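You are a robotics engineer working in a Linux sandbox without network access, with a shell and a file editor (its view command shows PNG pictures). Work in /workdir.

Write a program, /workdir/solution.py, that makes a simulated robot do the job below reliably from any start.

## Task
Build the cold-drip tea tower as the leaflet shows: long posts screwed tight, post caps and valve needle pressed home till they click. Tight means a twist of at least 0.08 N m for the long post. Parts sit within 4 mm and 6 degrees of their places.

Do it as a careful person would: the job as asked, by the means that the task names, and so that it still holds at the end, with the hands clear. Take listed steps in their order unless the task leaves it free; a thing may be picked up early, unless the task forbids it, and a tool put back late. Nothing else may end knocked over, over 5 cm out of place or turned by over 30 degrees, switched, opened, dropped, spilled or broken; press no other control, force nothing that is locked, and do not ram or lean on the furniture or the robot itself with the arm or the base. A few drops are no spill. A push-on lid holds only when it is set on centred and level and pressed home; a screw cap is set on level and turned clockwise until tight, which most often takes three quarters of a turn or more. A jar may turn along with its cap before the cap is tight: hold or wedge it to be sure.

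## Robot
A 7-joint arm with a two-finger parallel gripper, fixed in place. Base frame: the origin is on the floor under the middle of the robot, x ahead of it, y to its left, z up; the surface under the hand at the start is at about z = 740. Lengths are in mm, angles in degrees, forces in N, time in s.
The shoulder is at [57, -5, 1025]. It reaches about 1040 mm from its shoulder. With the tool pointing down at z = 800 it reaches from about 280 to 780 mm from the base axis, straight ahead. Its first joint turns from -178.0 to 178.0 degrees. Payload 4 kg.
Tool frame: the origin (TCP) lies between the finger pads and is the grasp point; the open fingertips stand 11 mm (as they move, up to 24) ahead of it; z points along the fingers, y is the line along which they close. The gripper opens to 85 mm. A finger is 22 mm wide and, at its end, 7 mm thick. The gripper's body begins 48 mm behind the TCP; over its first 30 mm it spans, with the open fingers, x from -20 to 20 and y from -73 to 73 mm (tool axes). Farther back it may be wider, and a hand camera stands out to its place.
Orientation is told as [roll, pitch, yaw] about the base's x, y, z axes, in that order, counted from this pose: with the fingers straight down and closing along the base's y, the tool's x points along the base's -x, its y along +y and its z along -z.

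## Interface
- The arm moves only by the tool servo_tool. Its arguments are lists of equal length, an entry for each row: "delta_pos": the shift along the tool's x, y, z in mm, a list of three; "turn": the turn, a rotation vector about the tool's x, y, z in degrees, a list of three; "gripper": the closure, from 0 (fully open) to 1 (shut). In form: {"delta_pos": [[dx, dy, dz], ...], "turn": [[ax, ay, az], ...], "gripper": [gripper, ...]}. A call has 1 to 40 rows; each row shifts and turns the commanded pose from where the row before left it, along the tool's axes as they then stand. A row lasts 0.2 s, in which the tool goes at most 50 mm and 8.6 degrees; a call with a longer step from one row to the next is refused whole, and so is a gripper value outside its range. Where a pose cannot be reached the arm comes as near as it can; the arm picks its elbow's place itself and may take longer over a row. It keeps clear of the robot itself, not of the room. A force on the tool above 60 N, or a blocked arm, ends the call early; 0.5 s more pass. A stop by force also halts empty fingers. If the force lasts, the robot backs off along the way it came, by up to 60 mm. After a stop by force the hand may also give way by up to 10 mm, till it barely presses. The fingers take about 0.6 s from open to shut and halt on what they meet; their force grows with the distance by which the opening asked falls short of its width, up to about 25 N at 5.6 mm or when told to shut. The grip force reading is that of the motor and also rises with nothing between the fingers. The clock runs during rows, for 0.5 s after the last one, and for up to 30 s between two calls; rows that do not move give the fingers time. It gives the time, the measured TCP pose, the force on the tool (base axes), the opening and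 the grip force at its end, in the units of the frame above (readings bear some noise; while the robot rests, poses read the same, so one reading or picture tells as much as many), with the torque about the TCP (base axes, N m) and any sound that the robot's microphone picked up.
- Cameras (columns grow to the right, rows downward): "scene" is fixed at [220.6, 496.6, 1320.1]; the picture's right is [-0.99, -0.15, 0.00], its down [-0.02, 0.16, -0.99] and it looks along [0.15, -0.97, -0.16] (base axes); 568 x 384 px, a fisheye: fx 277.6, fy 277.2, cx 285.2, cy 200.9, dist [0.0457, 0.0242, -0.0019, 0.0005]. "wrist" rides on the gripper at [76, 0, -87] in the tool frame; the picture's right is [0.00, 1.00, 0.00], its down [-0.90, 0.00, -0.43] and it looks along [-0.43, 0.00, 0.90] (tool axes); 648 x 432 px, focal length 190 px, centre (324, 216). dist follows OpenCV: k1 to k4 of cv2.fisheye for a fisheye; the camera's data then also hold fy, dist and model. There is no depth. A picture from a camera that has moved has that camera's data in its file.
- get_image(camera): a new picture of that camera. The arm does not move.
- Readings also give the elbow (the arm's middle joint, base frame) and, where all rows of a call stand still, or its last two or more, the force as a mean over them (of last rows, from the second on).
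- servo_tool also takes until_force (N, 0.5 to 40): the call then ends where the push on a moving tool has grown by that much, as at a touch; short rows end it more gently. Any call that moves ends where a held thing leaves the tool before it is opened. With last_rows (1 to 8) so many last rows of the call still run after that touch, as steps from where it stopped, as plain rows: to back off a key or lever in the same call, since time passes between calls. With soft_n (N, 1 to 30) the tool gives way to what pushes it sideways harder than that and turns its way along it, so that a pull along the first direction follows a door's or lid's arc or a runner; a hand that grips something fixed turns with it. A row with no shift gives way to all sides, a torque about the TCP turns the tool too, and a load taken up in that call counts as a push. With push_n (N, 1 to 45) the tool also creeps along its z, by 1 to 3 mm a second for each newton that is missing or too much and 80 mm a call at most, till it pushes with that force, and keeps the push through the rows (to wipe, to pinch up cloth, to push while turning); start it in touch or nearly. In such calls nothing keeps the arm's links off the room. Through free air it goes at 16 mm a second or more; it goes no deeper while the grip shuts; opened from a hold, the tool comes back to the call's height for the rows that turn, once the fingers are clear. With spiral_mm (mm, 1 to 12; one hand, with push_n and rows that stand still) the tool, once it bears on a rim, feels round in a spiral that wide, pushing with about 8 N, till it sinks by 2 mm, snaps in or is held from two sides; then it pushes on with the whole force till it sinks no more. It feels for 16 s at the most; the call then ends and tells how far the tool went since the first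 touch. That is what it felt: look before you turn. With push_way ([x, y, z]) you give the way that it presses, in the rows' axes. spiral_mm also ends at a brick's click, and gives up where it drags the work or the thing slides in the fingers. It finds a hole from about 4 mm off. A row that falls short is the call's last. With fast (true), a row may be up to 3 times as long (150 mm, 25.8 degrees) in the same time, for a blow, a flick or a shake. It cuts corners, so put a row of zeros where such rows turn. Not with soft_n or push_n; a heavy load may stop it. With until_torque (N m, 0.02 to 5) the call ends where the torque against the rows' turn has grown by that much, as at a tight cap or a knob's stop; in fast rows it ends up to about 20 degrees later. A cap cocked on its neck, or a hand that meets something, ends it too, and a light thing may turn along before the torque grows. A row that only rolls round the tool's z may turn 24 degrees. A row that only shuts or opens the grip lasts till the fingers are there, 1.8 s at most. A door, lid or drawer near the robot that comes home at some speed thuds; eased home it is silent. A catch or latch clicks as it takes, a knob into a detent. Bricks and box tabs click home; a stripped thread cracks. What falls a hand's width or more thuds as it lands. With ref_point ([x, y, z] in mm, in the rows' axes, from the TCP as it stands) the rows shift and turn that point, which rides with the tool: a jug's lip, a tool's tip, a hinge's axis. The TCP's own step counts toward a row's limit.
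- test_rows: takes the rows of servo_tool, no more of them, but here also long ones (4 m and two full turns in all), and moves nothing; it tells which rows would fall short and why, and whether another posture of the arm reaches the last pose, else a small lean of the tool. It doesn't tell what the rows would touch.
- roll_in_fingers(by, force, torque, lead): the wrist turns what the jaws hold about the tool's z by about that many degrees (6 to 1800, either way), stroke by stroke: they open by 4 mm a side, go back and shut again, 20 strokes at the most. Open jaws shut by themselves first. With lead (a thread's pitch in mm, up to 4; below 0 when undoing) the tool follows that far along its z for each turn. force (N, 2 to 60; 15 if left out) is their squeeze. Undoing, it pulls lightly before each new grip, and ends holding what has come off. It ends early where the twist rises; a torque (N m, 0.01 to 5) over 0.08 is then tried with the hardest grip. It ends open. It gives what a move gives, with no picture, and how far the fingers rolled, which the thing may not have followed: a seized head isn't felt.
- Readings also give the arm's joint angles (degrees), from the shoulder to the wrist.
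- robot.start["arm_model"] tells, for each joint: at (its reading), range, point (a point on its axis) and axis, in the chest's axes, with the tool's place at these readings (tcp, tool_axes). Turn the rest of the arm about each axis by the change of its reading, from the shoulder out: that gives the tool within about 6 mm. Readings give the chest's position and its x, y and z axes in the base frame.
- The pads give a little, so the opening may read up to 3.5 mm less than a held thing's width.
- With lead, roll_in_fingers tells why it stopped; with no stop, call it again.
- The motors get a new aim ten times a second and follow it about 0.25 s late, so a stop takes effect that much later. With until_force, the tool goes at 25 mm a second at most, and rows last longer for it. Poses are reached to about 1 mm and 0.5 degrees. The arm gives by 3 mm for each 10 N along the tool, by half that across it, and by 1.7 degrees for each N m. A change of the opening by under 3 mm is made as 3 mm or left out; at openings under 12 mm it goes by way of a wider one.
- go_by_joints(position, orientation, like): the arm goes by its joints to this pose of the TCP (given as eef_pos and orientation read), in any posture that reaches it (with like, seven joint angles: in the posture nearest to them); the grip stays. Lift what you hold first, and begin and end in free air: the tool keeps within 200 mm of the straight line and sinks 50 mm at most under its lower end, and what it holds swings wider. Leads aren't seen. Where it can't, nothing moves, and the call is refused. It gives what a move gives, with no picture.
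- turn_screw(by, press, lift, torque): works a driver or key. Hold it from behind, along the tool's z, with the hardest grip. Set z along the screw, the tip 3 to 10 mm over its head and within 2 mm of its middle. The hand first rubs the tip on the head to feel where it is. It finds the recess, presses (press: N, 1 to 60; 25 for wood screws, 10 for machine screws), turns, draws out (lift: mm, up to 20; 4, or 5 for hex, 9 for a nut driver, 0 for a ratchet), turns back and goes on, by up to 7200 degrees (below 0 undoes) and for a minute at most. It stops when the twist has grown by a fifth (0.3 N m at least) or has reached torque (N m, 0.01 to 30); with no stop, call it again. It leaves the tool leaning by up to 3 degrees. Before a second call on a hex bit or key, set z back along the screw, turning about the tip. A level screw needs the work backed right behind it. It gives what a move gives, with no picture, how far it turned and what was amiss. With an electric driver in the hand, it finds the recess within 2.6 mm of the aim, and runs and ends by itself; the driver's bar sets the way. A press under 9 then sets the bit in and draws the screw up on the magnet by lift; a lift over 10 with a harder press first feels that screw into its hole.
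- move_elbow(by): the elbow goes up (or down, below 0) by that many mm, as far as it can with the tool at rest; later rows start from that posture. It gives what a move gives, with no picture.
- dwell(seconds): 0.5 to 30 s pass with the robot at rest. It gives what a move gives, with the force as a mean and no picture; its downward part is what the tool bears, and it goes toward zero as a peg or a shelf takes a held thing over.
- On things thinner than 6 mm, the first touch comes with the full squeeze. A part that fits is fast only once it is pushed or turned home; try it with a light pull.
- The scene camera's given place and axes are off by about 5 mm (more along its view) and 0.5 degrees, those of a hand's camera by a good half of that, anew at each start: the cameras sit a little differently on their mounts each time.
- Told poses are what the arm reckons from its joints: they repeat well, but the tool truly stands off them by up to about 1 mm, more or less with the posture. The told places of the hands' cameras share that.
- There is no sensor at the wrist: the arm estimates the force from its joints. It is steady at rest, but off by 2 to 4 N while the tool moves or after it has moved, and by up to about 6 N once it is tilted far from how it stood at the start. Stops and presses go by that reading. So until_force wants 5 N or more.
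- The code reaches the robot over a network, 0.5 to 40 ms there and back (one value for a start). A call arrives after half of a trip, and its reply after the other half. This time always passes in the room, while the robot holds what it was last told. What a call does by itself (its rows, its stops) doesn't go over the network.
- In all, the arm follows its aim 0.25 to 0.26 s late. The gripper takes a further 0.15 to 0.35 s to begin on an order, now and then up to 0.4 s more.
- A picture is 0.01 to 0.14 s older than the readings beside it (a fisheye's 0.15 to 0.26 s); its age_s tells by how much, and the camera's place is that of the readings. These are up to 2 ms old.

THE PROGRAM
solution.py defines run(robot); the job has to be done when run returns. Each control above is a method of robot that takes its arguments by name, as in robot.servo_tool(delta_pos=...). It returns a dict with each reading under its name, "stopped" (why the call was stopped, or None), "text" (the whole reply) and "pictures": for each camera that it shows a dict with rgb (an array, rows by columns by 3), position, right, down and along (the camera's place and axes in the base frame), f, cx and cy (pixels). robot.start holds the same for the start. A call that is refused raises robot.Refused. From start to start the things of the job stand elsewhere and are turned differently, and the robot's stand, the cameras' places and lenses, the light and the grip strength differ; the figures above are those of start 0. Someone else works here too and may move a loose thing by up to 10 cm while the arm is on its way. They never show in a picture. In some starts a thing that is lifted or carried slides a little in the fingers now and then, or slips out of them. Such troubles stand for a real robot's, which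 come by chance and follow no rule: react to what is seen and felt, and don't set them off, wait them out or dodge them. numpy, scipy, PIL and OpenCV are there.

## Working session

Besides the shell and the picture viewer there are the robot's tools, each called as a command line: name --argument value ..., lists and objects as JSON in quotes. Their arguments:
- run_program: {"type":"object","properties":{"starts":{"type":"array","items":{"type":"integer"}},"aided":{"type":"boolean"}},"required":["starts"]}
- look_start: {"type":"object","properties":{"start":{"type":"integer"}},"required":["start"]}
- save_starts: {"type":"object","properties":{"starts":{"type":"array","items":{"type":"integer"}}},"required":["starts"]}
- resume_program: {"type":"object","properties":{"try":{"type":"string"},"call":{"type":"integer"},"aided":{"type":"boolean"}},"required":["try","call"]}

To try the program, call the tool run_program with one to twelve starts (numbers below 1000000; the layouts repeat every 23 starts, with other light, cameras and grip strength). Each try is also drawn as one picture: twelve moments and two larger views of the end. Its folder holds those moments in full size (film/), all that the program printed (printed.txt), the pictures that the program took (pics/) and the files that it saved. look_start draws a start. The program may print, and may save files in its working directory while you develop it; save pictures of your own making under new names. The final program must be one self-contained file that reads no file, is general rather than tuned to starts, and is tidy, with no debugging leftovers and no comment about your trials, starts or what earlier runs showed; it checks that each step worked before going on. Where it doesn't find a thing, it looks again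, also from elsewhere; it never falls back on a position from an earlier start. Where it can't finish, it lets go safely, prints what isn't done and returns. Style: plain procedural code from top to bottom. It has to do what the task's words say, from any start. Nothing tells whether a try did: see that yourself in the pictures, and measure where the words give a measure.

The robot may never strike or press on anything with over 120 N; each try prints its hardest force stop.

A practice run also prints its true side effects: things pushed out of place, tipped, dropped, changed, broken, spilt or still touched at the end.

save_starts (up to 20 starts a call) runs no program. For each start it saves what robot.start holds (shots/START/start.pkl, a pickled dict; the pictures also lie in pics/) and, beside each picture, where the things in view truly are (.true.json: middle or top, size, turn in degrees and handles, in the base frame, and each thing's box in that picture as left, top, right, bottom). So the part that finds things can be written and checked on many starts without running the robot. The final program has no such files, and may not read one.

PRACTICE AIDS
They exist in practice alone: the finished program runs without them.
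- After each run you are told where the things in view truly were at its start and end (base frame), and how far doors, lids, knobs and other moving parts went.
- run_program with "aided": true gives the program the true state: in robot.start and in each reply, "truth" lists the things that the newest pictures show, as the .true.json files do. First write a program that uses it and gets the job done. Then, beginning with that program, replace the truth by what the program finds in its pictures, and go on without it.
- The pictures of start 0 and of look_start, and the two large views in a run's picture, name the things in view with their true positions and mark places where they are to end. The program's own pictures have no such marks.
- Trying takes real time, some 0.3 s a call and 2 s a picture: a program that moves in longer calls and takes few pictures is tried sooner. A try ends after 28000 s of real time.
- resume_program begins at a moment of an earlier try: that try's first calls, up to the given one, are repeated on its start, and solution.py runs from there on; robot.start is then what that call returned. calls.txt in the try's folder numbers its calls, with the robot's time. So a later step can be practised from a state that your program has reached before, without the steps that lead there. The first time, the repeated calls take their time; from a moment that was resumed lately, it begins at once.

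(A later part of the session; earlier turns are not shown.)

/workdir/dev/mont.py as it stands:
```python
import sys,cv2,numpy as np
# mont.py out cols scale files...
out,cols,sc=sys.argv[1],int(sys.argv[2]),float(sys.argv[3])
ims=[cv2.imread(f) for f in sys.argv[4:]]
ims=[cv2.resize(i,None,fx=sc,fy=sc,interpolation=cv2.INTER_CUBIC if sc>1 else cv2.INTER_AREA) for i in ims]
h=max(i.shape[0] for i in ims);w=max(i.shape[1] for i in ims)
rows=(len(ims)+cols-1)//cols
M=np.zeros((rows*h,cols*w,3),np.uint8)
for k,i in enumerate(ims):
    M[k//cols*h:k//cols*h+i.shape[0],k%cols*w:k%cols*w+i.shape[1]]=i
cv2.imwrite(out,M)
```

```bash
cd /workdir; ls runs/006_start2/pics/*wrist.png | wc -l; F=($(ls runs/006_start2/pics/*wrist.png)); python3 dev/mont.py v/a.png 2 1.5 ${F[@]:1:4}; python3 dev/mont.py v/b.png 2 1.5 ${F[@]:5:6}; python3 dev/mont.py v/c.png 2 1.5 ${F[@]:11:6};python3 dev/mont.py v/d.png 2 1.5 ${F[@]:17:6};python3 dev/mont.py v/e.png 2 1.5 ${F[@]:23:8}; echo ${F[@]}; head -30 runs/006_start2/printed.txt | cut -c1-200
```

```text
31
runs/006_start2/pics/000_wrist.png runs/006_start2/pics/003_wrist.png runs/006_start2/pics/005_wrist.png runs/006_start2/pics/008_wrist.png runs/006_start2/pics/010_wrist.png runs/006_start2/pics/015_wrist.png runs/006_start2/pics/017_wrist.png runs/006_start2/pics/022_wrist.png runs/006_start2/pics/024_wrist.png runs/006_start2/pics/029_wrist.png runs/006_start2/pics/031_wrist.png runs/006_start2/pics/036_wrist.png runs/006_start2/pics/038_wrist.png runs/006_start2/pics/043_wrist.png runs/006_start2/pics/045_wrist.png runs/006_start2/pics/050_wrist.png runs/006_start2/pics/052_wrist.png runs/006_start2/pics/057_wrist.png runs/006_start2/pics/059_wrist.png runs/006_start2/pics/064_wrist.png runs/006_start2/pics/067_wrist.png runs/006_start2/pics/072_wrist.png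 runs/006_start2/pics/074_wrist.png runs/006_start2/pics/079_wrist.png runs/006_start2/pics/081_wrist.png runs/006_start2/pics/086_wrist.png runs/006_start2/pics/088_wrist.png runs/006_start2/pics/093_wrist.png runs/006_start2/pics/096_wrist.png runs/006_start2/pics/100_wrist.png runs/006_start2/pics/103_wrist.png
rack [540.7, 330.5, 949.5] [-0.2, 0.1, 0.1] [25.4, 43.4, -19.4, 62.4, 13.6, 76.4, 137.1]
rack [480.6, 270.1, 929.6] [0.1, -0.2, -0.4] [20.7, 33.1, -19.2, 85.4, 11.6, 63.3, 137.3]
rack [528.4, 245.4, 905.6] [7.2, -37.0, 68.8] [-24.8, 98.4, -123.4, 102.9, 88.1, 86.8, 175.2]
rack [527.2, 244.8, 904.2] [7.1, -37.2, 69.3] [-22.5, 101.8, -128.2, 103.2, 90.8, 91.9, 175.4]
base [423.2, -110.0, 800.3] [0.2, -0.2, -40.3] [-62.1, 76.7, -91.8, 116.7, 77.5, 85.4, 85.4]
base [420.8, -107.7, 816.0] [0.1, -33.6, -40.1] [-46.8, 72.6, -86.0, 145.0, 105.7, 98.5, 41.7]
[('post cap', [348.0, -354.0, 750.0], [19.0, 19.0, 21.0])]
ring [373.0, 155.7, 799.5] [0.0, 0.2, 3.8] [-20.3, 73.1, -89.5, 121.8, 75.5, 80.7, 83.6]
ring [371.4, 156.2, 812.7] [0.0, -27.2, 3.5] [-7.4, 66.9, -85.8, 145.1, 99.6, 87.8, 44.5]
[('post cap', [348.0, -354.0, 750.0], [19.0, 19.0, 21.0])]
ring2 [592.1, 174.8, 800.2] [0.2, -0.1, -5.3] [-13.9, 78.2, -85.0, 78.8, 77.5, 87.3, 110.6]
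ring2 [586.8, 175.2, 819.9] [0.1, -44.8, -5.8] [-10.3, 71.3, -71.9, 120.7, 123.3, 86.4, 58.0]
[('post cap', [348.0, -354.0, 750.0], [19.0, 19.0, 21.0])]
carafe [602.3, -90.2, 844.5] [-0.2, 0.3, -32.9] [-42.0, 73.6, -86.2, 78.7, 73.0, 89.9, 111.0]
carafe [598.3, -86.7, 845.6] [0.5, -45.1, -33.8] [-38.3, 66.7, -72.9, 122.4, 119.5, 85.1, 57.0]
[('post cap', [348.0, -354.0, 750.0], [19.0, 19.0, 21.0])]
funnel [586.9, -269.6, 790.1] [-0.6, -0.3, -50.9] [-55.4, 78.0, -80.8, 70.9, 76.2, 85.9, 115.0]
funnel [582.2, -265.4, 819.8] [0.2, -44.9, -51.2] [-54.5, 69.5, -68.5, 115.2, 122.6, 80.6, 60.2]
[('post cap', [348.0, -354.0, 750.0], [19.0, 19.0, 21.0])]
leaf [723.8, -175.4, 836.0] [0.3, -0.2, -38.9] [-29.7, 77.5, -78.1, 36.7, 73.0, 92.8, 135.0]
leaf [719.1, -173.9, 837.1] [0.2, -44.8, -39.2] [-38.7, 68.2, -65.1, 95.9, 117.2, 69.9, 73.7]
[('post cap', [348.0, -354.0, 750.0], [19.0, 19.0, 21.0])]
tall [778.8, -341.2, 859.5] [0.1, -19.9, -49.6] [-32.6, 76.6, -70.3, 27.6, 80.0, 78.5, 136.1]
tall [775.2, -336.6, 858.7] [-0.1, -45.0, -48.9] [-41.1, 69.2, -58.6, 70.3, 106.7, 59.8, 91.8]
[('post cap', [348.0, -354.0, 750.0], [19.0, 19.0, 21.0])]
block [572.0, -437.7, 793.9] [0.1, 0.2, -64.6] [-57.8, 77.8, -70.8, 44.1, 67.5, 86.0, 132.0]
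block [571.4, -432.0, 819.1] [-0.4, -44.9, -64.3] [-60.9, 64.2, -55.5, 98.6, 116.2, 63.8, 66.4]
[('post cap', [348.0, -354.0, 750.0], [19.0, 19.0, 21.0])]
grid [512.9, -615.9, 825.8] [0.0, -20.0, -78.0] [-66.8, 73.8, -63.0, 45.6, 75.8, 71.1, 125.4]
grid [512.8, -610.8, 824.5] [0.0, -45.3, -77.6] [-68.3, 66.4, -49.4, 78.8, 108.2, 54.9, 79.8]
```

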